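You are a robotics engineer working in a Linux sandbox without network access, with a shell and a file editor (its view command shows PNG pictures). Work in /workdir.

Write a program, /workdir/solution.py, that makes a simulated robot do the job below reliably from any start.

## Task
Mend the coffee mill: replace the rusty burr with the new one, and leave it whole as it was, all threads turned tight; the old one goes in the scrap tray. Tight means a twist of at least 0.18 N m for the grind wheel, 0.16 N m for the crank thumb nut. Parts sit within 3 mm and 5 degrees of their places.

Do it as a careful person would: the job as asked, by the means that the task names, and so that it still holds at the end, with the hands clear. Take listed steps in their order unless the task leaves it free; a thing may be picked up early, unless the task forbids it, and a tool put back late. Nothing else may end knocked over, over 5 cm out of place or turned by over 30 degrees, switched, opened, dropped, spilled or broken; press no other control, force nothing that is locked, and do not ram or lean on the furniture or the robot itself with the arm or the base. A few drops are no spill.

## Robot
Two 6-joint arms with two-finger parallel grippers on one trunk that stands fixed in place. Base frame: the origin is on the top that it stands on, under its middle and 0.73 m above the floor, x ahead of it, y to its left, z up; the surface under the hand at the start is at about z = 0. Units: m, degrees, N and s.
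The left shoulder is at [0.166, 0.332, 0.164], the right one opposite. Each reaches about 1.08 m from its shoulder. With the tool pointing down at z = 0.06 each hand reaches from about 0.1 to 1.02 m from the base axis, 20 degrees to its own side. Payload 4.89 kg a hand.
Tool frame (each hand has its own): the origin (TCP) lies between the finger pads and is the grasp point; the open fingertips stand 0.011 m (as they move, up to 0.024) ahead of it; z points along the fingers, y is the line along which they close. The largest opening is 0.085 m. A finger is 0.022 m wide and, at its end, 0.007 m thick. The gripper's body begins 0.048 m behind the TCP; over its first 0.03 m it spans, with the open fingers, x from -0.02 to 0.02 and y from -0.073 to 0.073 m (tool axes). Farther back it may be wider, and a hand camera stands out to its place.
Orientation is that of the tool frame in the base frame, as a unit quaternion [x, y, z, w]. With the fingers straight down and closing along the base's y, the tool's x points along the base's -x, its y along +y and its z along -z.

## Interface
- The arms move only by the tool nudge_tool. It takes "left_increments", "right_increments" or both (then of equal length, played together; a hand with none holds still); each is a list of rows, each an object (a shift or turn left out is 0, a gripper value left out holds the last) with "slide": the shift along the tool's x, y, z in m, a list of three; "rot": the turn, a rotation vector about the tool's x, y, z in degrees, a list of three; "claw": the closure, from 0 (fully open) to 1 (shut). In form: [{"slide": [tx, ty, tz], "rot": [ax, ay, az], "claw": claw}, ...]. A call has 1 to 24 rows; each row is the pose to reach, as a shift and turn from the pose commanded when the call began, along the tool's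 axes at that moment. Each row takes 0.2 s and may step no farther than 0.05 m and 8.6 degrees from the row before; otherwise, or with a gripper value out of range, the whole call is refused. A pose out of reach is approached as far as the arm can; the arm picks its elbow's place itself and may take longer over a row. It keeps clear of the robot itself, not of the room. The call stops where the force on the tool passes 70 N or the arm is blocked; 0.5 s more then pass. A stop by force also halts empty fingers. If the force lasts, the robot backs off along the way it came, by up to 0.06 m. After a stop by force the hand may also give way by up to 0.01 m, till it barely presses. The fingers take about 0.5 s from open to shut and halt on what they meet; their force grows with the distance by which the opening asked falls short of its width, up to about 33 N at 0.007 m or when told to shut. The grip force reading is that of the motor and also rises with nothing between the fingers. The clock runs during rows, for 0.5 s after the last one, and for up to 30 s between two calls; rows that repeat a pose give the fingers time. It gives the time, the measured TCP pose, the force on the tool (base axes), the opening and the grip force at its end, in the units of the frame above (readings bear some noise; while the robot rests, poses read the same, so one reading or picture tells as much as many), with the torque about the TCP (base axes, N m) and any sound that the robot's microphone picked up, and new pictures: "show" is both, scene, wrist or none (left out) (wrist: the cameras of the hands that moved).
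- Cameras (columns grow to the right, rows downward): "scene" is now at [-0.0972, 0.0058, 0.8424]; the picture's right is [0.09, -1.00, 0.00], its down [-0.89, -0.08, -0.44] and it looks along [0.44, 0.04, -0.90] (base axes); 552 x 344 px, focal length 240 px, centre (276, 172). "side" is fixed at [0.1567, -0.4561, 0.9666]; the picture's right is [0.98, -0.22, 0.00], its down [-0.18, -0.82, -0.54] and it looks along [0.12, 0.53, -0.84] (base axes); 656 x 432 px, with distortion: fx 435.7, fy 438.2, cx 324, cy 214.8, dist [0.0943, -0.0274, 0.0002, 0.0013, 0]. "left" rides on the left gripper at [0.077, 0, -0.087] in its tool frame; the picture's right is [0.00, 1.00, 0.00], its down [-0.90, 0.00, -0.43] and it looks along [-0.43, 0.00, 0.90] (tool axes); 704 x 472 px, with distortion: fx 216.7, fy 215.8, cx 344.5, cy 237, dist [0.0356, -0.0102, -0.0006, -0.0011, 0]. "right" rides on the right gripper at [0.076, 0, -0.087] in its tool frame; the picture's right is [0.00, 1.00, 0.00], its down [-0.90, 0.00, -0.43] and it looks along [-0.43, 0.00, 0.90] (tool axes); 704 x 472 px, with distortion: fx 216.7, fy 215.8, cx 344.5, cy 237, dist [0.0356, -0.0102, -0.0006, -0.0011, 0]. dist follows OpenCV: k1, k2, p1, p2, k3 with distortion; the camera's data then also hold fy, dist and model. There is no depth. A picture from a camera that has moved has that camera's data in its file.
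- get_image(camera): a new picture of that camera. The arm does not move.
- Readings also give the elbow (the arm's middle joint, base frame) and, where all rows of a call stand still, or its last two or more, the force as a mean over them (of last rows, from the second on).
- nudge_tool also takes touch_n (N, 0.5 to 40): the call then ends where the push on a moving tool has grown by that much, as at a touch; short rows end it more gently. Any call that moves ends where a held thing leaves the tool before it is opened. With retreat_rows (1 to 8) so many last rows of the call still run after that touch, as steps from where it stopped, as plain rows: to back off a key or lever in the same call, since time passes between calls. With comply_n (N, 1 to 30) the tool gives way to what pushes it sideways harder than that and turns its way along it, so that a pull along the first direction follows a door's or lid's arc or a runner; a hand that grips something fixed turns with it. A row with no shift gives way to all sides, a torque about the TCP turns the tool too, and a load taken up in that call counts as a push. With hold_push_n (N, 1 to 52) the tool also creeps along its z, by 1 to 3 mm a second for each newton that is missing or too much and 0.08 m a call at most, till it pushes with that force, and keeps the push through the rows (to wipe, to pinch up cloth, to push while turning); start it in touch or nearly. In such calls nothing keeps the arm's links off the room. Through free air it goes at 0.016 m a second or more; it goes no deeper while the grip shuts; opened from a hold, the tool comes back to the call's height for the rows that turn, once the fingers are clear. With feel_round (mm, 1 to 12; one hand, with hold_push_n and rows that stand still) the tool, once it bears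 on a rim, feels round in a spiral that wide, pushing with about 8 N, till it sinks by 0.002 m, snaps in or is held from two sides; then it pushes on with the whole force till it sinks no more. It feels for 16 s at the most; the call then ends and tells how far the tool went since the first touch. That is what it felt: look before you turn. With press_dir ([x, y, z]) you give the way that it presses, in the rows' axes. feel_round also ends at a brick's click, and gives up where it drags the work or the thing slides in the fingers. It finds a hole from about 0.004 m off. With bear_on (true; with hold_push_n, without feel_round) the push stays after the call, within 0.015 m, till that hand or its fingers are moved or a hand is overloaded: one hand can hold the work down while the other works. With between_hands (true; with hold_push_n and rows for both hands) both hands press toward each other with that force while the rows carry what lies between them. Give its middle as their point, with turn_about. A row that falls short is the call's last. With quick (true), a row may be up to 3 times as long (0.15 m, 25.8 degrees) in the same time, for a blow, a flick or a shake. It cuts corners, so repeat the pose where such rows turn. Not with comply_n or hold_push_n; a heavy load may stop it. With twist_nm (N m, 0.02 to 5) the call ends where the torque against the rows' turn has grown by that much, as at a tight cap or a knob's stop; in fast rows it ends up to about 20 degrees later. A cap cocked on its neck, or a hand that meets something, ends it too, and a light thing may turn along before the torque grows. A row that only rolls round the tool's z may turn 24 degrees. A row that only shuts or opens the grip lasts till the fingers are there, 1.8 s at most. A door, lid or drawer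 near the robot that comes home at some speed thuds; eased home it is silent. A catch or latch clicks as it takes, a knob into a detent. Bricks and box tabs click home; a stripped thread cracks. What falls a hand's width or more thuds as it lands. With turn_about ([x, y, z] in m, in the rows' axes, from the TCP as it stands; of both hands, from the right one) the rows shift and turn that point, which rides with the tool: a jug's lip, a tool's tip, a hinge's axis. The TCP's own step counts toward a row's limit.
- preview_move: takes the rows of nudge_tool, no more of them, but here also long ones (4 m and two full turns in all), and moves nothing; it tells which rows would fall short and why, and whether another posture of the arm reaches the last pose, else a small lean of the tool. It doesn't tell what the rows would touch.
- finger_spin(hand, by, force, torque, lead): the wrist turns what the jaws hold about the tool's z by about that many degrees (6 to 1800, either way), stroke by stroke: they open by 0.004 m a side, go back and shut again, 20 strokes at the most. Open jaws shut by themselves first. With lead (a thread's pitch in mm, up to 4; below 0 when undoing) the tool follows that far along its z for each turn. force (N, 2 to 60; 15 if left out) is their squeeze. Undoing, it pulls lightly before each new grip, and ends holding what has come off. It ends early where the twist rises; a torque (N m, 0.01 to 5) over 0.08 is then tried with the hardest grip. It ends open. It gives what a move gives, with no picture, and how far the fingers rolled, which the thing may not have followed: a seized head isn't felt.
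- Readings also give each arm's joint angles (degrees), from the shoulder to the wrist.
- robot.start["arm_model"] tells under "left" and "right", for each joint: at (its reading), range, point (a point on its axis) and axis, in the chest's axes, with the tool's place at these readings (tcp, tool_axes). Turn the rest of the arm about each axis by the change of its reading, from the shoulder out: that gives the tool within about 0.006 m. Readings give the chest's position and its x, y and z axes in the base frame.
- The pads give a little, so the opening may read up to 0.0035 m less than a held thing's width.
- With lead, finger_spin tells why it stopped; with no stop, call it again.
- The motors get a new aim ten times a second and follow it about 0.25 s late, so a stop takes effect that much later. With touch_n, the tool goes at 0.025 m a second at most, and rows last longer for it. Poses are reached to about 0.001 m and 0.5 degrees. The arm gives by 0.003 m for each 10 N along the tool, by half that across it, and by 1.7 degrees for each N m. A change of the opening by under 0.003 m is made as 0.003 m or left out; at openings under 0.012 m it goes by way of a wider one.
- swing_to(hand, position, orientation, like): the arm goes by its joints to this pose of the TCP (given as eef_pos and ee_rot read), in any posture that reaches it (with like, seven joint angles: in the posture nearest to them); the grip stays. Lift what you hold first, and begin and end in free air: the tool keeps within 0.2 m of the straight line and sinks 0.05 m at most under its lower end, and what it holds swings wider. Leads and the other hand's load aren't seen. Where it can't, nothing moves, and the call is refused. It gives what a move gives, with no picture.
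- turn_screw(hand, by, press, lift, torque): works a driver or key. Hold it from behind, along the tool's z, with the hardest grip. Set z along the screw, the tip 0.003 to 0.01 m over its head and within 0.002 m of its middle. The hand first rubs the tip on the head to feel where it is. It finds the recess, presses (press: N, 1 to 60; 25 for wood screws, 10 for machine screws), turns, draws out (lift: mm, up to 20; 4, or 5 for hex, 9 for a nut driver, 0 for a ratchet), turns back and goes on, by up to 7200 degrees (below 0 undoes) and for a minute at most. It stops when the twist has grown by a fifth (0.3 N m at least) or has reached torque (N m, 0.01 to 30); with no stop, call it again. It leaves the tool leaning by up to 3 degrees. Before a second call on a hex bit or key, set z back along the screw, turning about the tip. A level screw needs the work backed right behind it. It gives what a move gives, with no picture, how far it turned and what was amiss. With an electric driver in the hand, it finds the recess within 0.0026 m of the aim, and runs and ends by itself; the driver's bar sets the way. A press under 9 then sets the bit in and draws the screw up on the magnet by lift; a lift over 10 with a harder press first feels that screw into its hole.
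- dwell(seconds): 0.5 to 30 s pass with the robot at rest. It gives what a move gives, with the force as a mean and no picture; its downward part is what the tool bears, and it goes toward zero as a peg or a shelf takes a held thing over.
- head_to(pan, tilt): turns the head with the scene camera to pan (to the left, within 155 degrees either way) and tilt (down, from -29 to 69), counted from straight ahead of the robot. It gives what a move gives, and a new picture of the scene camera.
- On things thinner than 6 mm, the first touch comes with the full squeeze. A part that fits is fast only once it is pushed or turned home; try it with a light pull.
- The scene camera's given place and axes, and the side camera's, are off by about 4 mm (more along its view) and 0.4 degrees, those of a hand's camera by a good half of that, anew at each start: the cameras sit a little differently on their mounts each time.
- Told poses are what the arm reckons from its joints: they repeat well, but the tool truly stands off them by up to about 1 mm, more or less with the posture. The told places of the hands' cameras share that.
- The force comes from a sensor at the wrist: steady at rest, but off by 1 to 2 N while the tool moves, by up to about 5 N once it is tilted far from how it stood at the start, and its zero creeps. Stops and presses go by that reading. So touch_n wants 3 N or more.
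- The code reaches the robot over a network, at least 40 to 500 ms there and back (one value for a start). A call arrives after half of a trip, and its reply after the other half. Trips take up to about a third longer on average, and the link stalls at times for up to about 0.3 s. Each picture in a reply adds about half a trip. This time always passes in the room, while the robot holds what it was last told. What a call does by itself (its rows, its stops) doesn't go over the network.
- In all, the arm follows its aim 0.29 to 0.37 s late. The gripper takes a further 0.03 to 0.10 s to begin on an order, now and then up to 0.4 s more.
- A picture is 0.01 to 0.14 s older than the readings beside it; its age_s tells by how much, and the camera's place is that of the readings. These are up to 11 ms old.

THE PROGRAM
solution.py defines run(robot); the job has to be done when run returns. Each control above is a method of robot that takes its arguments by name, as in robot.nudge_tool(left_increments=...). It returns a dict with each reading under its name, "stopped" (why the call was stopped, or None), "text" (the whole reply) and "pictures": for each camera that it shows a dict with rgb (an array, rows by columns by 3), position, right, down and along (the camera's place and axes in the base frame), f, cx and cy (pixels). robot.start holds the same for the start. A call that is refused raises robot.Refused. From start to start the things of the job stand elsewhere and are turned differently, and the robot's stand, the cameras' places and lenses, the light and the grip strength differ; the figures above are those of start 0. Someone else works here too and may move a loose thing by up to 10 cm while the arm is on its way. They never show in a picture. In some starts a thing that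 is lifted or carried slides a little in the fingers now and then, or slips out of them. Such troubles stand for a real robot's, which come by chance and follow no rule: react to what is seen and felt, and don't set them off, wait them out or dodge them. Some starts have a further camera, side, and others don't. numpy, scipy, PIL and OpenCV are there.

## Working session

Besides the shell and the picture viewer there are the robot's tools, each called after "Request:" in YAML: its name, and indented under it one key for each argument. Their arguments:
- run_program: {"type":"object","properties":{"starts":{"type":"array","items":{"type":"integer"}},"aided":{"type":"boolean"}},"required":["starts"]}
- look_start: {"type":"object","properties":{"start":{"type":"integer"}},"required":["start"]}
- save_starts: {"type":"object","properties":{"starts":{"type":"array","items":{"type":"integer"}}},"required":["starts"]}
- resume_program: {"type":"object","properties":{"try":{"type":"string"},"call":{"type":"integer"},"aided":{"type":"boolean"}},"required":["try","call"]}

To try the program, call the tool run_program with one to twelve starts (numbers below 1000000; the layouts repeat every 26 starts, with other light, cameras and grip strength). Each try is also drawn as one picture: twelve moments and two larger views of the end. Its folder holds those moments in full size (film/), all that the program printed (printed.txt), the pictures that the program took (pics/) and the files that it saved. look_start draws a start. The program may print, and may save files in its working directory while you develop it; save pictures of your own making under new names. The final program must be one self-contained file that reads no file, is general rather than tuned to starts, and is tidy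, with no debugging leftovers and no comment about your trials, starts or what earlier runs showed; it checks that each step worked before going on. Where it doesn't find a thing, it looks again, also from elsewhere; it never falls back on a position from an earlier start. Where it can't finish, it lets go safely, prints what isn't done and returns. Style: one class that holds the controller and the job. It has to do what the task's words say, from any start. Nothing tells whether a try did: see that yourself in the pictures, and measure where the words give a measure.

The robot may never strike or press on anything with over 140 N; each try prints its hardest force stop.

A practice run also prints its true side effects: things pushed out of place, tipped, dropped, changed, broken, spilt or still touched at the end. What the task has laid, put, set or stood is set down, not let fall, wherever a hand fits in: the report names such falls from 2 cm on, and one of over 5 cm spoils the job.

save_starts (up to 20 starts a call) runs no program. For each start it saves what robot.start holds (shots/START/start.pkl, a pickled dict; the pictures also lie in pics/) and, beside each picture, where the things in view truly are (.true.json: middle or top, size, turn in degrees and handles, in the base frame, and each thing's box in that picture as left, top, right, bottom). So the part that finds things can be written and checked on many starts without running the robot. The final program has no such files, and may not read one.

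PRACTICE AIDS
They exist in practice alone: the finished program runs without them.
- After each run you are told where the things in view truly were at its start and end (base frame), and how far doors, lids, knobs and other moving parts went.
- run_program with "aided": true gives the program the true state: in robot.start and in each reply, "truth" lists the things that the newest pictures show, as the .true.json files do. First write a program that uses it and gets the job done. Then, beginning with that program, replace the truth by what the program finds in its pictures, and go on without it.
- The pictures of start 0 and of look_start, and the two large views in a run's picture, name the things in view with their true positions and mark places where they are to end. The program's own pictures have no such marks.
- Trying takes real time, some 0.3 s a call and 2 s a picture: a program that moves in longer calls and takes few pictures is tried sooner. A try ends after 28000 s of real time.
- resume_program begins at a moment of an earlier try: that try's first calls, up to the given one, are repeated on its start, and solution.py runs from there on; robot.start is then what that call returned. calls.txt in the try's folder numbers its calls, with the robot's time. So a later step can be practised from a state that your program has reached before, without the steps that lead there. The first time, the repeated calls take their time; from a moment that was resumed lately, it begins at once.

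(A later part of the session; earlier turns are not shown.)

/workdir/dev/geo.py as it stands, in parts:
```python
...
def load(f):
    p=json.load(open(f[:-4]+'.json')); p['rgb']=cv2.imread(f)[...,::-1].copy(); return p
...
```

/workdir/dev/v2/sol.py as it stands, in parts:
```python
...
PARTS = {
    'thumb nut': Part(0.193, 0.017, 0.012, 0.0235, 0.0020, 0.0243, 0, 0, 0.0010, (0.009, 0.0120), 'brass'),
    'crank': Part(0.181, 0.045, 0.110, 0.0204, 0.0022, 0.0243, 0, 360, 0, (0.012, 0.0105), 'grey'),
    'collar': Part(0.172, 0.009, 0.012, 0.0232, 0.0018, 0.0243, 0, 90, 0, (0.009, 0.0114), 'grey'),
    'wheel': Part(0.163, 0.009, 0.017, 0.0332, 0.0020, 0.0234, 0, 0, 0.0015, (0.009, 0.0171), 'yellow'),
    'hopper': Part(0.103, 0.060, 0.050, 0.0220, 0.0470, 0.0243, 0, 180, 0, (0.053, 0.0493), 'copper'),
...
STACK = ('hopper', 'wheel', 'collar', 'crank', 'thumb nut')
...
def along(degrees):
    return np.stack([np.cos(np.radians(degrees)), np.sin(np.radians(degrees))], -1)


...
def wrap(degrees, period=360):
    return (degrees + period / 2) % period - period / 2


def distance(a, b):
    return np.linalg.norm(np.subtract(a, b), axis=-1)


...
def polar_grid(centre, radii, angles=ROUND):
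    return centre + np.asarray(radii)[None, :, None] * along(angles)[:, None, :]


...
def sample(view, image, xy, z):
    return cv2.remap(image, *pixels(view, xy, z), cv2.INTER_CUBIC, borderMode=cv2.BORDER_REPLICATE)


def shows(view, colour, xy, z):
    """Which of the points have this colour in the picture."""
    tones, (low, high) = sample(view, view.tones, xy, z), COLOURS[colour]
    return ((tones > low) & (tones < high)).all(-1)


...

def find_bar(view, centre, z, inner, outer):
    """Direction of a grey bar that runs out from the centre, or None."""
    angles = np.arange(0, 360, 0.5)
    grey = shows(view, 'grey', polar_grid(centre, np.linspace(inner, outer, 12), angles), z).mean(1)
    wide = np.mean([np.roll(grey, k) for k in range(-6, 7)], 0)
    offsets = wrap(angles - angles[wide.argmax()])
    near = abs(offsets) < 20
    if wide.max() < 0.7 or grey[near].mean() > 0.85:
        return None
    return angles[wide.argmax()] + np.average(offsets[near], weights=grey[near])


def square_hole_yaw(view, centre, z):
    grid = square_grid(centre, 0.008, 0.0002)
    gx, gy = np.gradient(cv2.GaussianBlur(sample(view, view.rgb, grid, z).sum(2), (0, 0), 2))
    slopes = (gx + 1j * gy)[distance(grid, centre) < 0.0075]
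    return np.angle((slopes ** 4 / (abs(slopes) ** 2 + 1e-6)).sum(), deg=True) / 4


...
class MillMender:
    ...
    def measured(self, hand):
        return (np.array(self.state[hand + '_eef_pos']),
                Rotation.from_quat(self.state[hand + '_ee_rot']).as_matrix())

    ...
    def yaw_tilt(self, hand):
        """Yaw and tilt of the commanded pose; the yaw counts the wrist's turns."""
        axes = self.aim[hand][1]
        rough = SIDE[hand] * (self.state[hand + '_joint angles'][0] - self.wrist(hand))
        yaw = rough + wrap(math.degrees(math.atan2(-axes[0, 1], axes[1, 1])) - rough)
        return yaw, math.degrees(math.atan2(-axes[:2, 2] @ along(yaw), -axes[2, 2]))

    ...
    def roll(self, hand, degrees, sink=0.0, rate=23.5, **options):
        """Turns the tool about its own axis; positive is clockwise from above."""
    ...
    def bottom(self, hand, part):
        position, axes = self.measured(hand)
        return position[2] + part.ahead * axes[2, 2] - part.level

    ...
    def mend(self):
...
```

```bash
    if np.median(sample(view, view.tones, polar_grid(centre, (0.0145, 0.016)), 0.172)[..., 0]) < -0.8:
        return 'hopper'
    return 'collar' if has_rim('collar') else 'wheel'


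def floor_under(view, xy):
    """Height of what a small part stands on: a tray's floor or the table."""
    around = polar_grid(xy, (0.026, 0.030))
    return TRAY_FLOOR * any(shows(view, colour, around, 0).mean() > 0.4 for colour in ('blue', 'red'))


def upright_parts(view, name, centre, half):
    """Rough poses of what looks like this part standing upright near the centre, best first."""
    part = PARTS[name]
    z, radius = part.rim
    poses = []
    for score, xy in find_rings(view, centre, half, z + 0.002 * ('burr' in name), radius):
        if score < (0.52 if name == 'crank' else 0.65):
            break
        if shows(view, part.colour, polar_grid(xy, (0.7 * radius, 0.8 * radius)), z).mean() < 0.45:
            continue
        bar = find_bar(view, xy, 0.058 if name == 'hopper' else 0.009, 0.024, 0.044)
        if (bar is not None) != (part.period > 90):
            continue
        floor = floor_under(view, xy)
        if 'burr' in name and ring_score(view, xy, floor + 0.004, 0.0202) < 0.4:
            continue
        poses.append(Pose(xy, floor, bar or 0.0))
    return poses


def refined(view, name, pose):
    """The exact pose of an upright part seen from close above, or None if its rim does not fit."""
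    z, radius = pose.floor + PARTS[name].rim[0], PARTS[name].rim[1]
    xy, found, points = fit_circle(view, pose.xy, z, radius, 0.002)
    if abs(found - radius) > 0.0005 + 0.03 * radius or len(points) < 0.5 * len(ROUND):
        return None
    if name == 'collar':
        return Pose(xy, pose.floor, square_hole_yaw(view, xy, z))
    if name == 'crank':
        return Pose(xy, pose.floor, find_bar(view, xy, z - 0.003, 0.030, 0.055) or pose.yaw)
    if name == 'hopper':
        xy = fit_circle(view, xy, pose.floor + 0.060, 0.011, 0.0015)[0]
        return Pose(xy, pose.floor, find_bar(view, xy, pose.floor + 0.058, 0.024, 0.044) or pose.yaw)
    return Pose(xy, pose.floor, 0.0)


class MillMender:
    """The right hand strips and rebuilds the mill; the left one takes the rusty burr to the scrap tray."""

    def __init__(self, robot):
        self.robot = robot
        self.state = robot.start
        chest = np.array(robot.start['chest position'])
        self.base = {hand: chest[:2] + robot.start['arm_model'][hand]['point'][0][:2] for hand in SIDE}
        self.aim = {hand: self.measured(hand) for hand in SIDE}
        self.load = dict.fromkeys(SIDE)
        self.wood = {}
        self.mounting = {hand: np.zeros(6) for hand in SIDE}
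        self.table = square_grid(np.array([0.4, 0.0]), 0.8, CELL)
        self.bare_room = self.tall_room = None
        self.mill = self.mill_yaw = self.mill_view = None
        self.top = STACK[-1]
        self.hopper_turn = 0.0
        self.loose = {}

    # ---------------------------------------------------------------- arms

    def measured(self, hand):
        return (np.array(self.state[hand + '_eef_pos']),
                Rotation.from_quat(self.state[hand + '_ee_rot']).as_matrix())

    def wrist(self, hand):
        return self.state[hand + '_joint angles'][6]

    def heading(self, hand, xy):
        """The tool yaw at which the wrist is in the middle of its range over this point."""
        reach = xy[:2] - self.base[hand]
        skew = math.degrees(math.asin(min(WRIST_OFFSET / np.linalg.norm(reach), 0.9)))
        return bearing(reach) - SIDE[hand] * skew

    def nearest_yaw(self, hand, xy, yaw, period=360):
        """Of the yaws that the period makes alike, the one nearest to the middle of the wrist's range."""
        middle = self.heading(hand, xy)
        return middle + wrap(yaw - middle, period)

    def outward(self, hand, xy):
        """The yaw that points away from the nearer of the two arms."""
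        base = min(self.base.values(), key=lambda base: distance(base, xy))
        middle = self.heading(hand, xy)
        return middle + np.clip(wrap(bearing(xy - base) - middle), -140, 140)

    def yaw_tilt(self, hand):
        """Yaw and tilt of the commanded pose; the yaw counts the wrist's turns."""
        axes = self.aim[hand][1]
        rough = SIDE[hand] * (self.state[hand + '_joint angles'][0] - self.wrist(hand))
        yaw = rough + wrap(math.degrees(math.atan2(-axes[0, 1], axes[1, 1])) - rough)
        return yaw, math.degrees(math.atan2(-axes[:2, 2] @ along(yaw), -axes[2, 2]))

    def rows(self, hand, poses):
        start, axes = self.aim[hand]
        return [{'slide': (axes.T @ (position - start)).tolist(),
                 'rot': Rotation.from_matrix(axes.T @ turned).as_rotvec(degrees=True).tolist()}
                for position, turned in poses]

    def nudge(self, hand, rows, end, **options):
        """Plays the rows and keeps track of the commanded pose. Tells whether they ran through."""
        start = self.aim[hand][0]
        self.state = self.robot.nudge_tool(**{hand + '_increments': rows}, **options)
        if not self.state['stopped'] and 'out of reach' not in self.state['text']:
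            self.aim[hand] = end
            return True
        position, axes = self.measured(hand)
        way = end[0] - start
        if "row's line" in self.state['text'] and way @ way > 1e-10:
            position = start + way * (way @ (position - start)) / (way @ way)
        self.aim[hand] = (position, axes)
        return False

    def move(self, hand, position, yaw=None, tilt=None, step=0.04, opening=None, **options):
        """Moves in a straight line. Tells whether the hand got there."""
        start, (yaw0, tilt0) = self.aim[hand][0], self.yaw_tilt(hand)
        turn, tip = 0 if yaw is None else yaw - yaw0, 0 if tilt is None else tilt - tilt0
        count = max(1, math.ceil(distance(position, start) / step), math.ceil(math.hypot(turn, tip) / 7.8))
        poses = [(start + (position - start) * f, frame(yaw0 + turn * f, tilt0 + tip * f))
                 for f in np.arange(1, count + 1) / count]
        for first in range(0, count, 22):
            piece = poses[first:first + 22]
            rows = self.rows(hand, piece)
            if opening is not None:
                rows[0]['claw'] = 1 - opening / FULL_OPENING
            if not self.nudge(hand, rows, piece[-1], **options):
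                return False
        return True

    def shift(self, hand, rise, **options):
        return self.move(hand, self.aim[hand][0] + rise * UP, **options)

    def roll(self, hand, degrees, sink=0.0, rate=23.5, **options):
        """Turns the tool about its own axis; positive is clockwise from above."""
        count = max(1, math.ceil(abs(degrees) / rate))
        for first in range(0, count, 24):
            share = np.arange(1, min(24, count - first) + 1) / count
            position, axes = self.aim[hand]
            end = (position + axes[:, 2] * sink * share[-1],
                   axes @ Rotation.from_euler('z', degrees * share[-1], degrees=True).as_matrix())
            rows = [{'slide': [0, 0, sink * f], 'rot': [0, 0, degrees * f]} for f in share]
            if not self.nudge(hand, rows, end, **options):
                return False
        return True

    def jaws(self, hand, opening):
        self.nudge(hand, [{'claw': 1 - opening / FULL_OPENING}], self.aim[hand])

    def settle(self, hand):
        """In free air, draws the tracked pose toward the measured one, so that no error builds up."""
        (aimed, aimed_axes), (position, axes) = self.aim[hand], self.measured(hand)
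        error = Rotation.from_matrix(aimed_axes.T @ axes).as_rotvec()
        self.aim[hand] = (aimed + 0.4 * (position - aimed),
                          aimed_axes @ Rotation.from_rotvec(0.4 * error).as_matrix())

    def travel(self, hand, position, yaw, tilt=0.0, opening=None):
        """Goes up, across at the lowest height that is clear, and down. Tells whether the hand got there."""
        here = np.r_[self.aim[hand][0], self.yaw_tilt(hand)]
        way = np.linspace(here, np.r_[position, yaw, tilt], 12)
        for top in np.array([0.07, 0.13, MILL_TOP + 0.009, LEAFLET_TOP + 0.02]) + self.hang(hand):
            if all(self.clearance(hand, np.r_[pose[:2], top], *pose[3:]) > 0.008 for pose in way[1:-1]):
                break
        done = here[2] > top - 0.002 or self.move(hand, np.r_[here[:2], top])
        done = done and self.move(hand, np.r_[position[:2], max(position[2], top)], yaw, tilt, opening=opening)
        done = done and (position[2] > top - 0.0005 or self.move(hand, position, yaw, tilt))
        self.settle(hand)
        return done

    def rest_position(self, hand, heading, reach, z):
        return np.r_[self.base[hand] + reach * along(heading) + WRIST_OFFSET * along(heading + SIDE[hand] * 90), z]

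    def swing_left(self, *headings):
        """Turns the raised left arm about its base."""
        if self.aim['left'][0][2] < 0.33:
            self.shift('left', 0.34 - self.aim['left'][0][2])
        for heading in headings:
            self.state = self.robot.swing_to(
                hand='left', position=self.rest_position('left', heading, 0.40, 0.42).tolist(),
                orientation=Rotation.from_matrix(frame(heading)).as_quat().tolist(),
                like=[-heading, -5, 0, 85, 80, 90, 0])
            self.aim['left'] = self.measured('left')

    # ---------------------------------------------------------------- room to move

    def obstacles(self, skip=None):
        """Upright cylinders (x, y, radius, top) that cover the mill and the loose parts."""
        cylinders = [(*self.mill, BODY_HALF, PLATE_RIM[0]), (*self.mill, 0.052, 0.21)]
        cylinders += [(*xy, 0.036, BODY_TOP) for xy in self.mill + 0.057 * along(self.mill_yaw + np.arange(45, 360, 90))]
        if self.top in ('crank', 'thumb nut'):
            cylinders += [(*(self.mill + d * along(self.mill_yaw)), 0.016, MILL_TOP) for d in (0.06, 0.08, CRANK_LENGTH)]
        for name, pose in self.loose.items():
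            if name == 'crank' != skip:
                cylinders += [(*(pose.xy + d * along(pose.yaw)), 0.014, 0.015 + 0.32 * d)
                              for d in np.linspace(0, CRANK_LENGTH, 6)]
            elif name != skip:
                cylinders.append((*pose.xy, PARTS[name].radius, pose.floor + PARTS[name].height))
        return np.array(cylinders)

    def room_at(self, room, xy):
        cells = np.clip(np.rint((xy - self.table[0, 0]) / CELL).astype(int), 0, len(room) - 1)
        return room[cells[..., 0], cells[..., 1]]

    def hang(self, hand):
        """How far the fingers or their load reach below the TCP."""
        part = PARTS.get(self.load[hand])
        return max(0.025, part.ahead * math.cos(math.radians(part.tilt)) + part.level if part else 0)

    def clearance(self, hand, position, yaw, tilt, skip=None):
        """The least gap between the hand with its load and the things on the table."""
        if self.mill_yaw is None:
            return 0.0
        balls = np.c_[position + HAND[:, :3] @ frame(yaw, tilt).T, HAND[:, 3]]
        if self.load[hand]:
            radius = PARTS[self.load[hand]].radius
            balls = np.r_[balls, [[*(position + (radius - self.hang(hand)) * UP), radius]]]
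        things, under = self.obstacles(skip), balls[:, 2] - balls[:, 3]
        beside = distance(balls[:, None, :2], things[:, :2]) - balls[:, 3:] - things[:, 2]
        return min(np.maximum(beside / 2, under[:, None] - things[:, 3]).min(),
                   np.maximum(self.room_at(self.tall_room, balls[:, :2]) - balls[:, 3], under - LEAFLET_TOP).min())

    def leeway(self, hand, position, yaw, tilt, skip=None):
        """The clearance, also counting the arm: its shoulder swings over the table, and its elbow leans
        far back when the wrist comes near the base."""
        wrist = position - WRIST_BEHIND * frame(yaw, tilt)[:, 2]
        reach, heading = distance(wrist[:2], self.base[hand]), self.heading(hand, wrist)
        shoulder = self.base[hand] + WRIST_OFFSET * along(heading + SIDE[hand] * np.array([90, 105, 120]))
        things = self.obstacles(skip)
        things = things[things[:, 3] > 0.11]
        return min(self.clearance(hand, position, yaw, tilt, skip),
                   (distance(shoulder[:, None], things[:, :2]) - things[:, 2]).min() - 0.08,
                   reach - np.interp(wrist[2], (0.3, 0.42), (0.26, 0.32)), 0.88 - reach,
                   0.002 * (WRIST_LIMIT - abs(yaw - heading)))

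    def easiest(self, hand, poses, skip=None):
        """Of poses (position, yaw, tilt) in order of liking, the first with enough leeway, else the one with most."""
        return max(poses, key=lambda pose: min(self.leeway(hand, *pose, skip), 0.015))

    def yaws_around(self, hand, xy):
        """Yaws all round, beginning with the one that points away from the robot."""
        turns = sorted(range(-165, 181, 15), key=abs)
        return [self.nearest_yaw(hand, xy, self.outward(hand, xy) + turn) for turn in turns]

    def free_spot(self, name, offset):
        """A bare place on the table for the part in the right hand, whose yaw is the tool's less the offset."""
        part = PARTS[name]
        middle = CRANK_LENGTH / 2 * (name == 'crank')
        size = part.radius - middle
        gap = np.minimum(self.bare_room - size - 0.015, self.tall_room - 0.07 - size / 2)
        for x, y, radius, top in self.obstacles(name):
            gap = np.minimum(gap, distance(self.table, (x, y)) - radius - size - 0.01 - min(top, 0.06))
        reach = distance(self.table, self.base['right'])
        score = np.minimum(gap, 0.03) - 0.06 * distance(self.table, self.mill) - 0.3 * np.maximum(0, abs(reach - 0.47) - 0.1)
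        for cell in np.argsort(-score[::2, ::2], axis=None)[:400]:
            spot = self.table[::2, ::2].reshape(-1, 2)[cell]
            yaw = self.heading('right', spot)
            xy = spot - middle * along(yaw - offset)
            disc = polar_grid(spot, np.linspace(0, size + 0.01, 5))
            covered = in_sight(self.mill_view, disc, 0) & ~shows(self.mill_view, 'wood', disc, 0)
            if covered.mean() < 0.04 and self.leeway('right', self.tcp(part, xy, 0.0, yaw), yaw, part.tilt, name) > -middle:
                return xy, yaw
        raise RuntimeError(f'there is no room for the {name} on the table')

    # ---------------------------------------------------------------- looking

    def look(self, hand):
        picture = self.robot.get_image(camera=hand)['pictures'][hand]
        rgb = picture['rgb'].astype(np.float32)
        red, green, blue = cv2.split(np.log(cv2.GaussianBlur(rgb, (0, 0), 0.8) + 6))
        tones = cv2.merge([green, red - green, green - blue])
        if hand not in self.wood:
            scene = tones[:FINGER_ROW]
            self.wood[hand] = np.median(scene[(scene[..., 0] > 3.5) & (scene[..., 2] > 0.15)], 0)
        axes = np.array([picture['right'], picture['down'], picture['along']]).T
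        lens = (picture['f'], picture['fy'], picture['cx'], picture['cy'], *picture['dist'])
        view = View(rgb, tones - self.wood[hand], np.array(picture['position']), axes, lens)
        return remounted(view, self.mounting[hand])

    @staticmethod
    def view_pose(xy, z, yaw, tilt=0.0):
        """The pose with the TCP at the height z whose camera looks down on the point past the fingers."""
        return np.r_[xy + (0.0008 * tilt) * along(yaw) - (frame(yaw, tilt) @ CAMERA)[:2], z], yaw, tilt

    def look_from(self, hand, pose):
        self.travel(hand, *pose, opening=None if self.load[hand] else 0.06)
        return self.look(hand)

    def look_down(self, hand, xy, z):
        """Looks at a place on the table from whichever side has room."""
        poses = [self.view_pose(xy, z, yaw, tilt) for yaw in self.yaws_around(hand, xy) for tilt in (0, 30)]
        return self.look_from(hand, self.easiest(hand, poses))

    def survey(self):
        """Finds the mill and the new burr's tray, and maps the bare table and what stands tall on it."""
        spots = [np.array(xy) for xy in ((0.42, -0.34), (0.38, 0.12), (0.24, -0.04))]
        views = [self.look_from('right', self.view_pose(xy, 0.40, 0.0)) for xy in spots]
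        for view in reversed(views):
            found = find_mill(view, np.array([0.3, 0.0]), 0.4)
            if found:
                self.mill = found[0]
                break
        else:
            raise RuntimeError('the mill is not seen standing on the table')
        bare = np.zeros(self.table.shape[:2], bool)
        low = distance(self.table, self.mill) < 0.11
        for view in views:
            seen = in_sight(view, self.table, 0)
            wood = (seen & shows(view, 'wood', self.table, 0)).astype(np.uint8)
            bare |= cv2.morphologyEx(wood, cv2.MORPH_OPEN, np.ones((5, 5))) > 0
            for colour in ('blue', 'red'):
                tray = find_tray(view, colour, np.array([0.3, 0.0]), 0.6, 0.01)
                if tray is not None:
                    low |= distance(self.table, middle_of(tray)) < 0.1
                    if colour == 'blue':
                        self.loose['new burr'] = Pose(middle_of(tray), TRAY_FLOOR, 0.0)
        low = cv2.morphologyEx((bare | low).astype(np.uint8), cv2.MORPH_CLOSE, np.ones((9, 9)))
        self.bare_room, self.tall_room = (CELL * cv2.distanceTransform(mask.astype(np.uint8), cv2.DIST_L2, 5)
                                          for mask in (bare, low))

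    def view_mill(self, hand):
        """Brings the camera straight above the mill. Returns the view, the mill's middle and its rim."""
        places = [(self.mill, 0.26), (self.mill, 0.36), (np.array([0.26, -0.1]), 0.4), (np.array([0.3, 0.1]), 0.4)]
        for _ in range(8):
            xy, z = places.pop(0)
            view = self.look_from(hand, self.view_pose(xy, z, self.outward(hand, xy)))
            found = find_mill(view, xy, 0.3 if z > 0.3 else 0.12)
            if found:
                self.mill = fit_circle(view, found[0], *found[1], 0.004, True)[0]
                if z < 0.3 and distance(self.mill, xy) < 0.012:
                    return view, found[1]
                places.insert(0, (self.mill, 0.26))
            elif not places:
                break
        raise RuntimeError('the mill is lost from sight')

    def calibrate(self, hand):
        """Finds how the hand's camera truly sits, from views of the mill's rim from several sides."""
        for _ in range(3):
            view, (z, radius) = self.view_mill(hand)
            yaw = self.outward(hand, self.mill)
            poses = [self.view_pose(self.mill, 0.33, yaw), self.view_pose(self.mill, 0.26, yaw, 30)]
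            poses += [(np.r_[self.mill, 0.26], side, 0.0)
                      for side in sorted((self.nearest_yaw(hand, self.mill, yaw + turn) for turn in (-120, 120)),
                                         key=lambda side: abs(side - yaw))]
            views = [view] + [self.look_from(hand, pose) for pose in poses]
            guess = np.r_[np.zeros(6), self.mill, radius]
            for reach in (0.005, 0.002):
                fits = [fit_circle(remounted(view, guess), guess[6:8], z, guess[8], reach, True) for view in views]
                guess = fit_mounting(views, [points for _, _, points in fits], z, guess)
            if all(distance(xy, guess[6:8]) < 0.0008 and len(points) > 30 for xy, _, points in fits):
                self.mounting[hand] = guess[:6]
                return
        raise RuntimeError(f'the {hand} camera cannot be calibrated on the mill')

    def measure_mill(self, hand):
        """Measures where the mill stands and how it is turned, and sees which part is on top."""
        self.mill_view, rim = self.view_mill(hand)
        self.top = topmost_part(self.mill_view, self.mill, rim)
        if self.mill_yaw is None:
            self.mill_yaw = find_bar(self.mill_view, self.mill, 0.19, 0.052, 0.068) or 0.0
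        self.mill_yaw += wrap(body_yaw(self.mill_view, self.mill) - self.mill_yaw, 90)

    def find(self, hand, name):
        """The exact pose of a loose part: looks where it was last seen, around there, then all over the table."""
        last = self.loose.pop(name).xy if name in self.loose else self.base[hand] + (0.25, 0.1 * SIDE[hand])
        close = 0.09 + 0.4 * PARTS[name].height
        places = [(last, close), (last, 0.26)]
        places += sorted(((np.array([x, y]), 0.3) for x in (0.25, 0.42) for y in SIDE[hand] * np.array([-0.42, -0.2, 0, 0.2])),
                         key=lambda place: distance(place[0], last))
        for _ in range(20):
            if not places:
                break
            xy, z = places.pop(0)
            view = self.look_down(hand, xy, z)
            for pose in upright_parts(view, name, xy, 0.15 if z == close else 0.3)[:2]:
                if any(distance(pose.xy, other.xy) < 0.012 for other in self.loose.values()):
                    continue
                if z > close or distance(pose.xy, xy) > 0.015:
                    places.insert(0, (pose.xy, close))
                    break
                pose = refined(view, name, pose)
                if pose:
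                    self.loose[name] = pose
                    return pose
        raise RuntimeError(f'the {name} is not found')

    def find_scrap_tray(self, guess):
        """Outline of the scrap tray's rim, seen from above it."""
        places = [(guess, 0.2), (np.array([0.3, 0.35]), 0.3), (np.array([0.35, 0.15]), 0.33)]
        for _ in range(6):
            xy, z = places.pop(0)
            yaw = self.outward('left', xy)
            view = self.look_from('left', self.view_pose(xy + 0.07 * along(yaw), z, yaw, 30))
            outline = find_tray(view, 'red', xy, 0.3, TRAY_TOP)
            if outline is not None:
                if distance(middle_of(outline), xy) < 0.03:
                    return outline
                places.insert(0, (middle_of(outline), 0.2))
            elif not places:
                break
        raise RuntimeError('the scrap tray is not found')

    # ---------------------------------------------------------------- handling

    @staticmethod
    def tcp(part, xy, bottom, yaw):
        """Where the TCP is when it holds the part upright with its underside at this place."""
        return np.r_[xy, bottom + part.level] - part.ahead * frame(yaw, part.tilt)[:, 2]

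    def bottom(self, hand, part):
        position, axes = self.measured(hand)
        return position[2] + part.ahead * axes[2, 2] - part.level

    def lower(self, hand, part, bottom, step=0.001, touch=5):
        """Moves the held part straight down or up to this height. Tells whether nothing was touched."""
        position, axes = self.aim[hand]
        now = position[2] + part.ahead * axes[2, 2] - part.level
        return self.shift(hand, bottom - now, step=step, touch_n=touch)

    def holds(self, hand):
        """Tells whether the hand still has its load."""
        if self.load[hand] and abs(self.state[hand + '_width'] - PARTS[self.load[hand]].width) > 0.004:
            self.loose[self.load[hand]] = Pose(self.measured(hand)[0][:2], 0.0, 0.0)
            self.load[hand] = None
        return self.load[hand] is not None

    def grasp(self, hand, name, xy, bottom, yaw):
        """Comes down on the part from above and shuts the fingers on it. Tells whether it is held."""
        part = PARTS[name]
        target = self.tcp(part, xy, bottom, yaw)
        clear = max(0.02, SHAFT_TOP + 0.012 - bottom - part.level if bottom > BODY_TOP else 0)
        if not self.travel(hand, target + clear * UP, yaw, part.tilt, part.width + 0.015):
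            return False
        if self.move(hand, target, step=0.004, touch_n=6) or self.bottom(hand, part) < bottom + 0.002:
            self.jaws(hand, 0)
            if abs(self.state[hand + '_width'] - part.width) < 0.003:
                self.load[hand] = name
                self.loose.pop(name, None)
                return True
        self.let_go(hand, part, clear)
        return False

    def let_go(self, hand, part, rise):
        self.jaws(hand, part.width + 0.013)
        self.load[hand] = None
        self.shift(hand, rise, step=0.015)
        self.settle(hand)

    def set_down(self, hand, xy, yaw, floor):
        """Carries the load to this place and lowers it till it stands. Tells whether it stands there."""
        name, part = self.load[hand], PARTS[self.load[hand]]
        there = self.travel(hand, self.tcp(part, xy, floor + 0.02, yaw), yaw, part.tilt)
        if not self.holds(hand):
            return False
        if not there:
            raise RuntimeError(f'the way is blocked for the {name}')
        self.lower(hand, part, floor - 0.01, step=0.002, touch=4)
        stands = self.holds(hand)
        self.let_go(hand, part, 0.03)
        return stands

    def lay_aside(self, offset):
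        """Stands the right hand's load on the table. Tells whether it got there."""
        name = self.load['right']
        xy, yaw = self.free_spot(name, offset)
        if not self.set_down('right', xy, yaw, 0.0):
            return False
        self.loose[name] = Pose(xy, 0.0, yaw - offset)
        return True

    def pick_up(self, hand, name):
        """Takes a loose part. Returns the tool's yaw less the part's, or None if it is not in the hand."""
        part = PARTS[name]
        pose = self.find(hand, name)
        yaws = self.yaws_around(hand, pose.xy)
        if part.period > 90:
            yaw = self.nearest_yaw(hand, pose.xy, pose.yaw, 180)
            yaws = [yaw, self.nearest_yaw(hand, pose.xy, yaw + 180)]
        if name == 'crank':
            middle = self.heading(hand, self.mill)
            yaws = [yaw for yaw in yaws if abs(wrap(self.mill_yaw + yaw - pose.yaw - middle)) < 150]
        poses = [(self.tcp(part, pose.xy, pose.floor, yaw), yaw, part.tilt) for yaw in yaws]
        yaw = self.easiest(hand, poses, name)[1]
        if self.grasp(hand, name, pose.xy, pose.floor, yaw):
            self.shift(hand, 0.03, step=0.015)
        return wrap(yaw - pose.yaw) if self.holds(hand) else None

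    # ---------------------------------------------------------------- work on the shaft

    def unscrew(self, hand, part):
        """Undoes the held part stroke by stroke until it lifts off its thread."""
        stroke = 2 * WRIST_LIMIT
        for turned in range(stroke, 360 * (THREAD_TURNS + 4), stroke):
            self.roll(hand, -stroke, -part.pitch * stroke / 360)
            if turned > 360 * THREAD_TURNS + 60:
                before = self.aim[hand][0]
                if self.shift(hand, 0.006, step=0.002, touch_n=3):
                    return
                self.move(hand, before, step=0.002)
            self.jaws(hand, part.width + 0.012)
            self.roll(hand, WRIST_LIMIT - self.wrist(hand))
            self.jaws(hand, 0)
        raise RuntimeError(f'the {self.load[hand]} does not come off its thread')

    def screw_on(self, hand, part):
        """Runs the held part down its thread and tightens it. Tells whether it is tight."""
        idle = self.state[hand + '_moment'][2]
        self.shift(hand, -0.001)
        turned = 0
        while turned < 360 * (THREAD_TURNS + 3) and self.holds(hand):
            start = self.wrist(hand)
            room = WRIST_LIMIT - start
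            quick = min(room, max(0, 360 * THREAD_TURNS - 90 - turned))
            slow = room - quick
            free = quick < 1 or self.roll(hand, quick, part.pitch * quick / 360, 20, twist_nm=0.15)
            free = free and (slow < 1 or self.roll(hand, slow, part.pitch * slow / 360, 6, twist_nm=0.12))
            turned += self.wrist(hand) - start
            if not free and self.tighten(hand, idle):
                return turned > 360 * (THREAD_TURNS - 1)
            self.jaws(hand, part.width + 0.012)
            self.roll(hand, -WRIST_LIMIT - self.wrist(hand))
            idle = self.state[hand + '_moment'][2]
            self.jaws(hand, 0)
        return False

    def tighten(self, hand, idle):
        """Turns on in small steps, bearing down so that the mill stays put. Tells whether the twist is reached."""
        self.shift(hand, -0.0015)
        for _ in range(25):
            if self.state[hand + '_moment'][2] - idle > TIGHT:
                return True
            if self.wrist(hand) > WRIST_LIMIT + 4:
                break
            self.roll(hand, 2.5)
        self.shift(hand, 0.0015)
        return False

    def wiggle(self, hand, radius, sway):
        """Bears lightly on the shaft and circles, so that the hole finds it."""
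        self.shift(hand, -0.0012)
        centre = self.aim[hand][0]
        yaw, tilt = self.yaw_tilt(hand)
        poses = []
        for i in range(1, 23):
            offset = np.r_[radius * min(1, i / 14) * along(i * 1080 / 22), -0.001 * i / 22]
            poses.append((centre + offset, frame(yaw + sway * math.sin(i * math.pi / 11), tilt)))
        poses += [(centre - 0.001 * UP, frame(yaw, tilt))] * 2
        self.nudge(hand, self.rows(hand, poses), poses[-1])

    def slide_on(self, hand, part):
        """Slides the held part down the shaft to its seat, or to the top of its thread. Tells whether it is there."""
        goal = part.seat + part.pitch * THREAD_TURNS
        for attempt in range(6):
            free = self.bottom(hand, part) < SHOULDER - 0.003 or self.lower(hand, part, max(SHOULDER - 0.005, goal - 0.004))
            if free and goal < SHOULDER - 0.012:
                free = self.lower(hand, part, goal + 0.004, step=0.0025)
            free = free and self.lower(hand, part, goal - 0.004)
            if free or not self.holds(hand):
                return False
            if self.bottom(hand, part) < goal + 0.002:
                return True
            self.wiggle(hand, 0.0014 + 0.0003 * attempt, 4 + attempt if part.period in (90, 360) else 0)
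        return False

    def lift_off(self, hand, part):
        """Draws the held part off the shaft. Tells whether it is still held."""
        for touch in (8, 12, 20):
            if self.lower(hand, part, SHAFT_TOP + 0.008, step=0.004, touch=touch):
                return self.holds(hand)
            if not self.holds(hand):
                break
        self.let_go(hand, part, MILL_TOP + 0.01 - self.bottom(hand, part) - part.level)
        return False

    def take_off(self, hand, name):
        """Takes the topmost part off the mill. Returns the tool's yaw less the part's, or None if it is not in the hand."""
        part, part_yaw = PARTS[name], self.mill_yaw
        if name == 'hopper':
            part_yaw = find_bar(self.mill_view, self.mill, 0.161, 0.024, 0.040) or part_yaw
            self.hopper_turn = part_yaw - self.mill_yaw
        if part.pitch:
            yaw = self.heading(hand, self.mill) - SIDE[hand] * WRIST_LIMIT
        elif part.period:
            yaw = self.nearest_yaw(hand, self.mill, part_yaw, min(part.period, 180))
        else:
            yaw = self.outward(hand, self.mill)
        if not self.grasp(hand, name, self.mill, part.seat, yaw):
            return None
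        if part.pitch:
            self.unscrew(hand, part)
        return wrap(yaw - part_yaw) if self.lift_off(hand, part) else None

    def fit(self, offset):
        """Puts the right hand's load on the shaft, and lets go of it. Tells whether it is seated and tight."""
        hand, name = 'right', self.load['right']
        part = PARTS[name]
        if part.pitch:
            yaw = self.heading(hand, self.mill) + SIDE[hand] * WRIST_LIMIT
        elif part.period:
            part_yaw = self.mill_yaw + self.hopper_turn * (name == 'hopper')
            yaw = self.nearest_yaw(hand, self.mill, part_yaw + offset, part.period)
        else:
            yaw = self.outward(hand, self.mill)
        there = self.travel(hand, self.tcp(part, self.mill, SHAFT_TOP + 0.005, yaw), yaw, part.tilt)
        if there and self.holds(hand) and self.slide_on(hand, part):
            done = not part.pitch or self.screw_on(hand, part)
            self.let_go(hand, part, MILL_TOP + 0.01 - part.seat - part.level)
            return done
        if not self.holds(hand):
            self.let_go(hand, part, max(0, MILL_TOP + 0.035 - self.aim[hand][0][2]))
        elif not there or self.lift_off(hand, part):
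            self.lay_aside(offset)
        return False

    # ---------------------------------------------------------------- the job

    def remove(self, name):
        """Moves the topmost part from the mill to the table."""
        for _ in range(4):
            offset = self.take_off('right', name)
            stands = offset is not None and self.lay_aside(offset)
            self.measure_mill('right')
            if self.top != name:
                if not stands:
                    self.find('right', name)
                    self.measure_mill('right')
                return
            self.loose.pop(name, None)
        raise RuntimeError(f'the {name} does not come off')

    def install(self, name):
        """Moves a part from the table to its seat on the mill."""
        for _ in range(5):
            offset = self.pick_up('right', name)
            if offset is None:
                continue
            done = self.fit(offset)
            self.measure_mill('right')
            if self.top == name:
                self.loose.pop(name, None)
                if done:
                    return
                self.remove(name)
        raise RuntimeError(f'the {name} does not go on')

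    def scrap_rusty_burr(self):
        name = 'rusty burr'
        self.travel('right', self.rest_position('right', -20, 0.45, 0.30), -20)
        self.swing_left(60, 0)
        tray = self.find_scrap_tray(np.array([0.25, 0.35]))
        self.calibrate('left')
        self.measure_mill('left')
        for _ in range(5):
            if (self.take_off if self.top == name else self.pick_up)('left', name) is not None:
                tray = self.find_scrap_tray(middle_of(tray))
                xy = middle_of(tray)
                if self.holds('left') and self.set_down('left', xy, self.outward('left', xy), TRAY_FLOOR):
                    self.loose[name] = Pose(xy, TRAY_FLOOR, 0.0)
                    self.top = None
            if self.top == name:
                self.measure_mill('left')
            if self.top != name:
                xy = self.find('left', name).xy
                if cv2.pointPolygonTest(tray, tuple(xy), True) > 0.015:
                    self.swing_left(30, 120)
                    return
        raise RuntimeError('the rusty burr does not get into the scrap tray')

    def prepare(self):
        self.swing_left(40, 120)
        self.survey()
        self.calibrate('right')
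        self.measure_mill('right')

    def withdraw(self):
        """Stands any load on the table, opens the hands and raises them."""
        for hand in SIDE:
            if self.holds(hand):
                part = PARTS[self.load[hand]]
                on_shaft = distance(self.aim[hand][0][:2], self.mill) < 0.02 and self.bottom(hand, part) < SHAFT_TOP
                if not on_shaft:
                    self.lower(hand, part, -0.01, step=0.004, touch=4)
                self.let_go(hand, part, 0.03)
            if self.aim[hand][0][2] < 0.3:
                self.shift(hand, 0.32 - self.aim[hand][0][2])

    def mend(self):
        steps = [('find the mill', self.prepare)]
        steps += [(f'take the {name} off', lambda name=name: self.remove(name)) for name in reversed(STACK)]
        steps += [('put the rusty burr in the scrap tray', self.scrap_rusty_burr),
                  ('measure the bare mill', lambda: self.measure_mill('right'))]
        steps += [(f'put the {name} on', lambda name=name: self.install(name)) for name in ('new burr',) + STACK]
        try:
            while steps:
                steps[0][1]()
                steps.pop(0)
            print('The mill is mended and the rusty burr is in the scrap tray.')
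        except (RuntimeError, self.robot.Refused) as trouble:
            print(f'Stopped because {trouble}. Not done: {"; ".join(text for text, _ in steps)}.')
        self.withdraw()


def run(robot):
    MillMender(robot).mend()
E
cat > dev/t/ds.py <<'E'
import sys; sys.path.insert(0,'/workdir/dev'); sys.path.insert(0,'/workdir/dev/v2')
import glob, pickle, json, os
import geo, vis
from geo import views, sheet, TN, load
from vis import hub
from collections import defaultdict
from col import tones
from sol import *
np.set_printoptions(suppress=True,precision=2,linewidth=170)
_R={}
def mkview(v):
    if 'mount' in v:
        w=vis.mk(v,np.array(v['mount'])); return View(w['img'],tones(w['rgb'])-np.float32(v['wood']),w['position'],w['axes'],(w['f'],w['fy'],w['cx'],w['cy'],*w['dist']))
    w=vis.mkc(v); t=tones(w['rgb']); k=(v['run'],v['hand'])
    if k not in _R:
        q=tones(load(next(views(v['run'],hand=v['hand']))['file'])['rgb'])[:260]; _R[k]=np.median(q[(q[...,2]>0.15)&(q[...,0]>3.5)],0)
    return View(w['img'],t-_R[k],w['position'],w['axes'],(w['f'],w['fy'],w['cx'],w['cy'],*w['dist']))
def true_top(T):
    c=np.array(T['coffee mill body']['centre'][:2]); top=None
    for n in ('rusty burr','new burr')+STACK:
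        t=T.get(TN[n])
        if t and t['foot_top_z'][0]>0.1 and t['foot_top_z'][0]<0.205 and distance(hub({'T':T},n),c)<0.006: top=n
    return top
E
cat > dev/t/r2.py <<'E'
from ds import *
for v in views('017*','mill|survey'):
    w=mkview(v); T=v['T']
    if 'coffee mill body' not in T: continue
    b=T['coffee mill body']; c=np.array(b['centre'][:2])
    f=find_mill(w,c+0.01,0.12) if v['tag']=='mill' else find_mill(w,np.array([.3,0]),.4)
    if not f: print('none',v['run'],v['tag'],v['n']); continue
    if distance(f[0],c)>0.006: print('off',v['run'],v['tag'],f[0]-c)
    if v['tag']=='mill':
        xy=fit_circle(w,f[0],*f[1],0.004,True)[0]; t=topmost_part(w,xy,f[1])
        if t!=true_top(T) or distance(xy,c)>0.0012: print(v['run'],v['n'],t,true_top(T),(xy-c)*1e3)
        if t=='thumb nut': print('crank',round(wrap(find_bar(w,xy,0.19,0.052,0.068)-T['mill crank']['yaw']),1),end=' ')
        if t=='hopper': print('bridge',round(wrap(find_bar(w,xy,0.161,0.024,0.04)-T['mill hopper']['yaw'],180),1),end=' ')
    else:
        for col,z in (('blue',.01),('red',.03)):
            t=find_tray(w,col,np.array([.3,0]),.6,z); tr=T.get('new burr',{}).get('centre') if col=='blue' else T.get('cmill scrap',{}).get('top')
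            print(col,None if t is None or tr is None else ((middle_of(t)-tr[:2])*1e3).round(),end=' ')
print()
for v in views('017*','near *|far *'):
    w=mkview(v); T=v['T']; kind,n=v['tag'].split(' ',1)
    if TN[n] not in T: continue
    c=hub(v,n); P=upright_parts(w,n,w.origin[:2],0.3 if kind=='far' else 0.15)
    s='%s %s %d: '%(v['run'][-3:],v['tag'],len(P))
    if P:
        p=P[0] if kind=='far' else refined(w,n,P[0])
        s+='unfit' if not p else '%s %.3f %s'%(((p.xy-c)*1e3).round(1),p.floor,round(wrap(p.yaw-T[TN[n]]['yaw'],PARTS[n].period),1) if PARTS[n].period and (kind=='near' or n!='collar') else '')
    print(s,end=' | ')
E
cd dev/t; python3 r2.py
```

```text
blue [-1.  1.] red [  3. -12.] none 017_start104 survey 6
crank -0.5 blue [1. 2.] red [  0. -11.] none 017_start106 survey 6
crank 0.3 bridge -0.0 blue [1. 2.] red [  2. -12.] none 017_start111 survey 6
crank 0.1 bridge 0.4 crank 0.9 blue [ 4. -5.] red [  3. -12.] none 017_start122 survey 6
crank -0.5 bridge 0.1 blue [-0.  1.] red [  2. -14.] blue [ 3. -0.] red None crank 0.1 bridge 0.2 017_start125 471 wheel thumb nut [0.9  0.03]
blue [-0.  1.] red [ -1. -13.] none 017_start129 survey 6
crank 0.2 bridge -0.7 crank -0.1 
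106 far new burr 1: [-1.  -0.3] 0.004  | 106 near new burr 1: [-0.8 -0.1] 0.004  | 106 far new burr 1: [-0.  -1.1] 0.000  | 106 near new burr 1: [ 0.  -1.3] 0.000  | 106 far new burr 1: [-0.5 -0.9] 0.000  | 106 near new burr 1: [ 0.2 -0.8] 0.000  | 106 far new burr 1: [-0.9 -0.2] 0.000  | 106 near new burr 1: [-0.6 -1. ] 0.000  | 111 far new burr 1: [-0.1  1. ] 0.004  | 111 near new burr 1: [0.1 0.6] 0.004  | 111 far hopper 1: [0.9 0.4] 0.000 -0.5 | 111 near hopper 1: [0.3 0.6] 0.000 0.8 | 111 far wheel 1: [-0.   0.7] 0.000  | 111 near wheel 1: [0.3 0.2] 0.000  | 111 far collar 1: [-0.8  0.2] 0.000  | 111 near collar 1: [-0.4 -0.1] 0.000 -0.5 | 111 far crank 1: [0.9 0.4] 0.000 -0.7 | 111 near crank 1: [-0.7 -0.5] 0.000 -0.3 | 111 far thumb nut 1: [0.2 0.3] 0.000  | 111 near thumb nut 1: [-0.5  0.3] 0.000  | 122 far new burr 1: [ 0.4 -0.9] 0.004  | 122 near new burr 1: [ 0.3 -1.3] 0.004  | 122 far new burr 1: [-0.1 -0.6] 0.004  | 122 near new burr 1: [ 0.2 -0.5] 0.004  | 122 far new burr 1: [-0.1 -1. ] 0.004  | 122 near new burr 1: [-0.2 -0.8] 0.004  | 122 far new burr 1: [-0.3 -1.2] 0.004  | 122 near new burr 1: [-0.2 -0.8] 0.004  | 125 far new burr 1: [-0.1 -0.7] 0.004  | 125 near new burr 1: [-0.1 -0.5] 0.004  | 125 far hopper 1: [-0.5  0.2] 0.000 -0.6 | 125 near hopper 1: [-0.4 -0. ] 0.000 -0.5 | 125 far wheel 1: [-0.8 -0.2] 0.000  | 125 near wheel 1: [ 0.1 -0.4] 0.000  | 125 far collar 1: [-0.6  0.1] 0.000  | 125 near collar 1: [0.2 0.3] 0.000 -0.3 | 125 far collar 1: [ 0.7 -0.5] 0.000  | 125 near collar 1: [ 0.7 -0.6] 0.000 -0.1 | 125 far crank 1: [0.2 0.2] 0.000 -0.3 | 125 near crank 1: [ 0.8 -0.5] 0.000 0.1 | 125 far thumb nut 1: [ 0.2 -0.2] 0.000  | 125 near thumb nut 1: [-0.  -0.5] 0.000  | 129 far new burr 1: [-0.4 -0.2] 0.004  | 129 near new burr 1: [-0.3  0.1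] 0.004  | 129 far hopper 1: [-0.4 -1.1] 0.000 -1.8 | 129 near hopper 1: [-0.7 -0.1] 0.000 -0.1 | 129 far wheel 1: [-0.3 -0.5] 0.000  | 129 near wheel 1: [-0.2 -0.1] 0.000  | 129 far collar 1: [-1.  0.] 0.000  | 129 near collar 1: [-0.3 -0.2] 0.000 -0.3 | 129 far crank 1: [-0.9 -0.5] 0.000 0.1 | 129 near crank 1: [-0.7 -0.2] 0.000 0.3 | 129 far thumb nut 1: [ 0.4 -0.1] 0.000  | 129 near thumb nut 1: [-0.5 -0.1] 0.000  | 
```

```bash
cd /workdir; python3 - <<'E'
import re
s=open('dev/v2/sol.py').read()
a=s.index('def find_bar('); b=s.index('def square_hole_yaw')
s=s[:a]+'''def find_bar(view, centre, z, inner, outer):
    """Direction of a narrow grey bar that runs out from the centre, or None."""
    angles = np.arange(0, 360, 0.5)
    line = polar_grid(centre, np.linspace(inner, outer, 12), angles)
    middle, left, right = (sample(view, view.tones, line + k * along(angles + 90)[:, None], z) for k in (0, 0.01, -0.01))
    bar = (shows(view, 'grey', line, z) & (np.minimum(distance(middle, left), distance(middle, right)) > 0.22)).mean(1)
    wide = np.mean([np.roll(bar, k) for k in range(-3, 4)], 0)
    if wide.max() < 0.7:
        return None
    offsets = wrap(angles - angles[wide.argmax()])
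    return angles[wide.argmax()] + np.average(offsets, weights=bar * (abs(offsets) < 20))


'''+s[b:]
open('dev/v2/sol.py','w').write(s)
E
cat > dev/v2/aid.py <<'E'


import json, sys, traceback
TN = {'thumb nut': 'crank thumb nut', 'crank': 'mill crank', 'collar': 'lock collar', 'wheel': 'grind wheel', 'hopper': 'mill hopper',
      'rusty burr': 'rusty burr', 'new burr': 'new burr'}
SKIP = ('nudge', 'move', 'shift', 'call', 'look', 'look_from', '<listcomp>', '<lambda>', 'mend', 'run', 'wrapped', 'probe')


def callers():
    fr = sys._getframe(1); names = []; part = ''
    while fr and fr.f_code.co_name != 'run':
        if fr.f_code.co_name not in SKIP and fr.f_code.co_name not in names[-1:]: names.append(fr.f_code.co_name)
        if not part and fr.f_locals.get('name') in list(TN): part = fr.f_locals['name']
        fr = fr.f_back
    return names, part


class Spy:
    def __init__(self, robot):
        self._r = robot; self.n = 0; self.start = robot.start; self.Refused = robot.Refused; self.log = open('calls.log', 'w'); self.last = None; self.t = 0
    def __getattr__(self, k):
        f = getattr(self._r, k)
        def call(**kw):
            r = f(**kw); self.n += 1; self.last = r
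            if k in ('nudge_tool', 'swing_to'):
                h = kw.get('hand') or ('right' if 'right_increments' in kw else 'left')
                names, part = callers(); g = lambda v: ' '.join('%g' % x for x in v); self.t = r['time']
                extra = [l for l in r['text'].split('\n') if not l.startswith(('time:', 'left_', 'right_', 'chest', 'head pan', 'stops so far', 'hardest press')) and 'joints allow' not in l]
                self.log.write('%d t%.0f %s %s %s [%s] F[%s] M[%s] w%.1f j %.0f %.0f %.0f %s\n' % (self.n, r['time'], part, '<'.join(names[:3]), h[0], g(r[h + '_eef_pos']), g(r[h + '_force']), g(r[h + '_moment']), r[h + '_width'] * 1000, *[r[h + '_joint angles'][i] for i in (0, 1, 6)], ' | '.join(extra)[:200]))
                self.log.flush()
                odd = [l for l in extra if 'by as much as was asked' not in l and 'torque grew' not in l]
                if odd: print('!', self.n, part, '<'.join(names[:3]), ' | '.join(odd).replace('approached as far as the arm can', '')[:130])
            return r
        return call


class Watched(MillMender):
    def __init__(self, robot):
        super().__init__(robot); self.T = {}; self.out = open('views.jsonl', 'w'); self.held = set(); self.ref = None
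    def note(self, s, show=False):
        self.robot.log.write('# %s\n' % s)
        if show: print(self.robot.n, s)
    def hub(self, name):
        t = self.T[TN[name]]
        return np.array(t['centre'][:2]) - (0.05 * along(t['yaw']) if name == 'crank' else 0)
    def look(self, hand, tag=None):
        view = super().look(hand); truth = self.robot.last.get('truth', []); names, part = callers()
        self.held |= {TN[n] for n in self.load.values() if n}
        for t in truth:
            c = t.get('centre', t.get('top')); o = self.T.get(t['name'])
            if o and t['name'] not in self.held and distance(c[:2], o.get('centre', o.get('top'))[:2]) > 0.008 and 'drawer' not in t['name']:
                self.note('MOVED %s %s %s -> %s %s tilt %s' % (t['name'], o.get('centre', o.get('top')), o.get('yaw'), c, t.get('yaw'), t.get('tilt')), True)
            self.T[t['name']] = t
            if t['name'] not in [TN[n] for n in self.load.values() if n]: self.held.discard(t['name'])
        self.out.write(json.dumps({'n': self.robot.n, 'hand': hand, 'tag': tag or [n for n in names if n not in ('look_down', 'view_mill')][0], 'part': part, 'load': self.load[hand], 'pos': list(self.state[hand + '_eef_pos']), 'rot': list(self.state[hand + '_ee_rot']),
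                                   'width': self.state[hand + '_width'], 'mount': self.mounting[hand].tolist(), 'wood': self.wood[hand].tolist(), 'truth': truth}) + '\n'); self.out.flush()
        return view
    def probe(self, hand, tag):
        name = self.load[hand]
        if not name or not self.T: return
        self.look(hand, tag); t = self.T[TN[name]]; p, R = self.measured(hand)
        local = R.T @ (np.r_[self.hub(name), t['centre'][2]] - p) * 1000; yaw = wrap(t['yaw'] - self.yaw_tilt(hand)[0])
        if tag == 'gripped': self.ref = local, t['tilt'], yaw
        slid = abs(local - self.ref[0]).max() > 1.8 or abs(t['tilt'] - self.ref[1]) > 2.5 or abs(wrap(yaw - self.ref[2])) > 3
        self.note('%s %s %s inhand %s (was %s) tilt %s dyaw %.0f' % ('SLID' if slid else '', name, tag, local.round(1), self.ref[0].round(1), t['tilt'], wrap(yaw - self.ref[2])), slid)
        if slid: self.ref = local, t['tilt'], yaw
    def grasp(self, hand, name, *a, **k):
        ok = super().grasp(hand, name, *a, **k)
        if ok: self.probe(hand, 'gripped')
        else: self.note('no grip on %s' % name, True)
        return ok
    def lift_off(self, hand, part):
        self.probe(hand, 'gripped'); return super().lift_off(hand, part)
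    def slide_on(self, hand, part):
        self.probe(hand, 'hover'); n = self.robot.n; ok = super().slide_on(hand, part)
        self.note('slide_on %s calls %d bottom %.4f' % (ok, self.robot.n - n, self.bottom(hand, part) - part.seat - 6 * part.pitch), not ok); return ok
    def lower(self, hand, part, bottom, **k):
        if bottom < 0: self.probe(hand, 'setdown')
        return super().lower(hand, part, bottom, **k)
    def screw_on(self, hand, part):
        ok = super().screw_on(hand, part); self.note('screw_on %s Mz %.2f bottom %.4f' % (ok, self.state[hand + '_moment'][2], self.bottom(hand, part) - part.seat), not ok); return ok
    def calibrate(self, hand):
        super().calibrate(hand); self.note('mount %s' % (self.mounting[hand] * 1000).round(1))
    def survey(self):
        super().survey()
        cv2.imwrite('room.png', np.clip(np.hstack([self.bare_room[::-1, ::-1], self.tall_room[::-1, ::-1]]) * 1500, 0, 255).astype(np.uint8))
    def measure_mill(self, hand):
        super().measure_mill(hand); b = self.T.get('coffee mill body')
        if not b: return
        top = None
        for n in ('rusty burr', 'new burr') + STACK:
            if TN[n] in self.T and 0.1 < self.T[TN[n]]['foot_top_z'][0] < 0.205 and distance(self.hub(n), b['centre'][:2]) < 0.006: top = n
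        e = (self.mill - b['centre'][:2]) * 1000; d = wrap(self.mill_yaw - b['yaw'])
        self.note('mill err %s yaw %.1f top %s / %s' % (e.round(1), d, self.top, top), abs(e).max() > 2 or abs(d) > 4 or top != self.top)
    def find(self, hand, name):
        n = self.robot.n; pose = super().find(hand, name)
        if self.T:
            t = self.T[TN[name]]; e = (pose.xy - self.hub(name)) * 1000; d = wrap(pose.yaw - t['yaw'], PARTS[name].period) if PARTS[name].period else 0
            self.note('found %s at %s err %s yaw %.1f floor %.3f/%.3f tilt %s calls %d' % (name, pose.xy.round(3), e.round(1), d, pose.floor, t['foot_top_z'][0], t['tilt'], self.robot.n - n),
                      abs(e).max() > 2 or abs(d) > 3 or t['tilt'] > 5 or abs(pose.floor - t['foot_top_z'][0]) > 0.002)
        return pose


def run(robot):
    try:
        Watched(Spy(robot)).mend()
    except Exception:
        print(traceback.format_exc()[-700:])
E
cd dev/t; python3 r2.py | head -8; cd ../..; cat dev/v2/sol.py dev/v2/aid.py > solution.py; python3 -m pyflakes dev/v2/sol.py 2>&1 | head
```

```text
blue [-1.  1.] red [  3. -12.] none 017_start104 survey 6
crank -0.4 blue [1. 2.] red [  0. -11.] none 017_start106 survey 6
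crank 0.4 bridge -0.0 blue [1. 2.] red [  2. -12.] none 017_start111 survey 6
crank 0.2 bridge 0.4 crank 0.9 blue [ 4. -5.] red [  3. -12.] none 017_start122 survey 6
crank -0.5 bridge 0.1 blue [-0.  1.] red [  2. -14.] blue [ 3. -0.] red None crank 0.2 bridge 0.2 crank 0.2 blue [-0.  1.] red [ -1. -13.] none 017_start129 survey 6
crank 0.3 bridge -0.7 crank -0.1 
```

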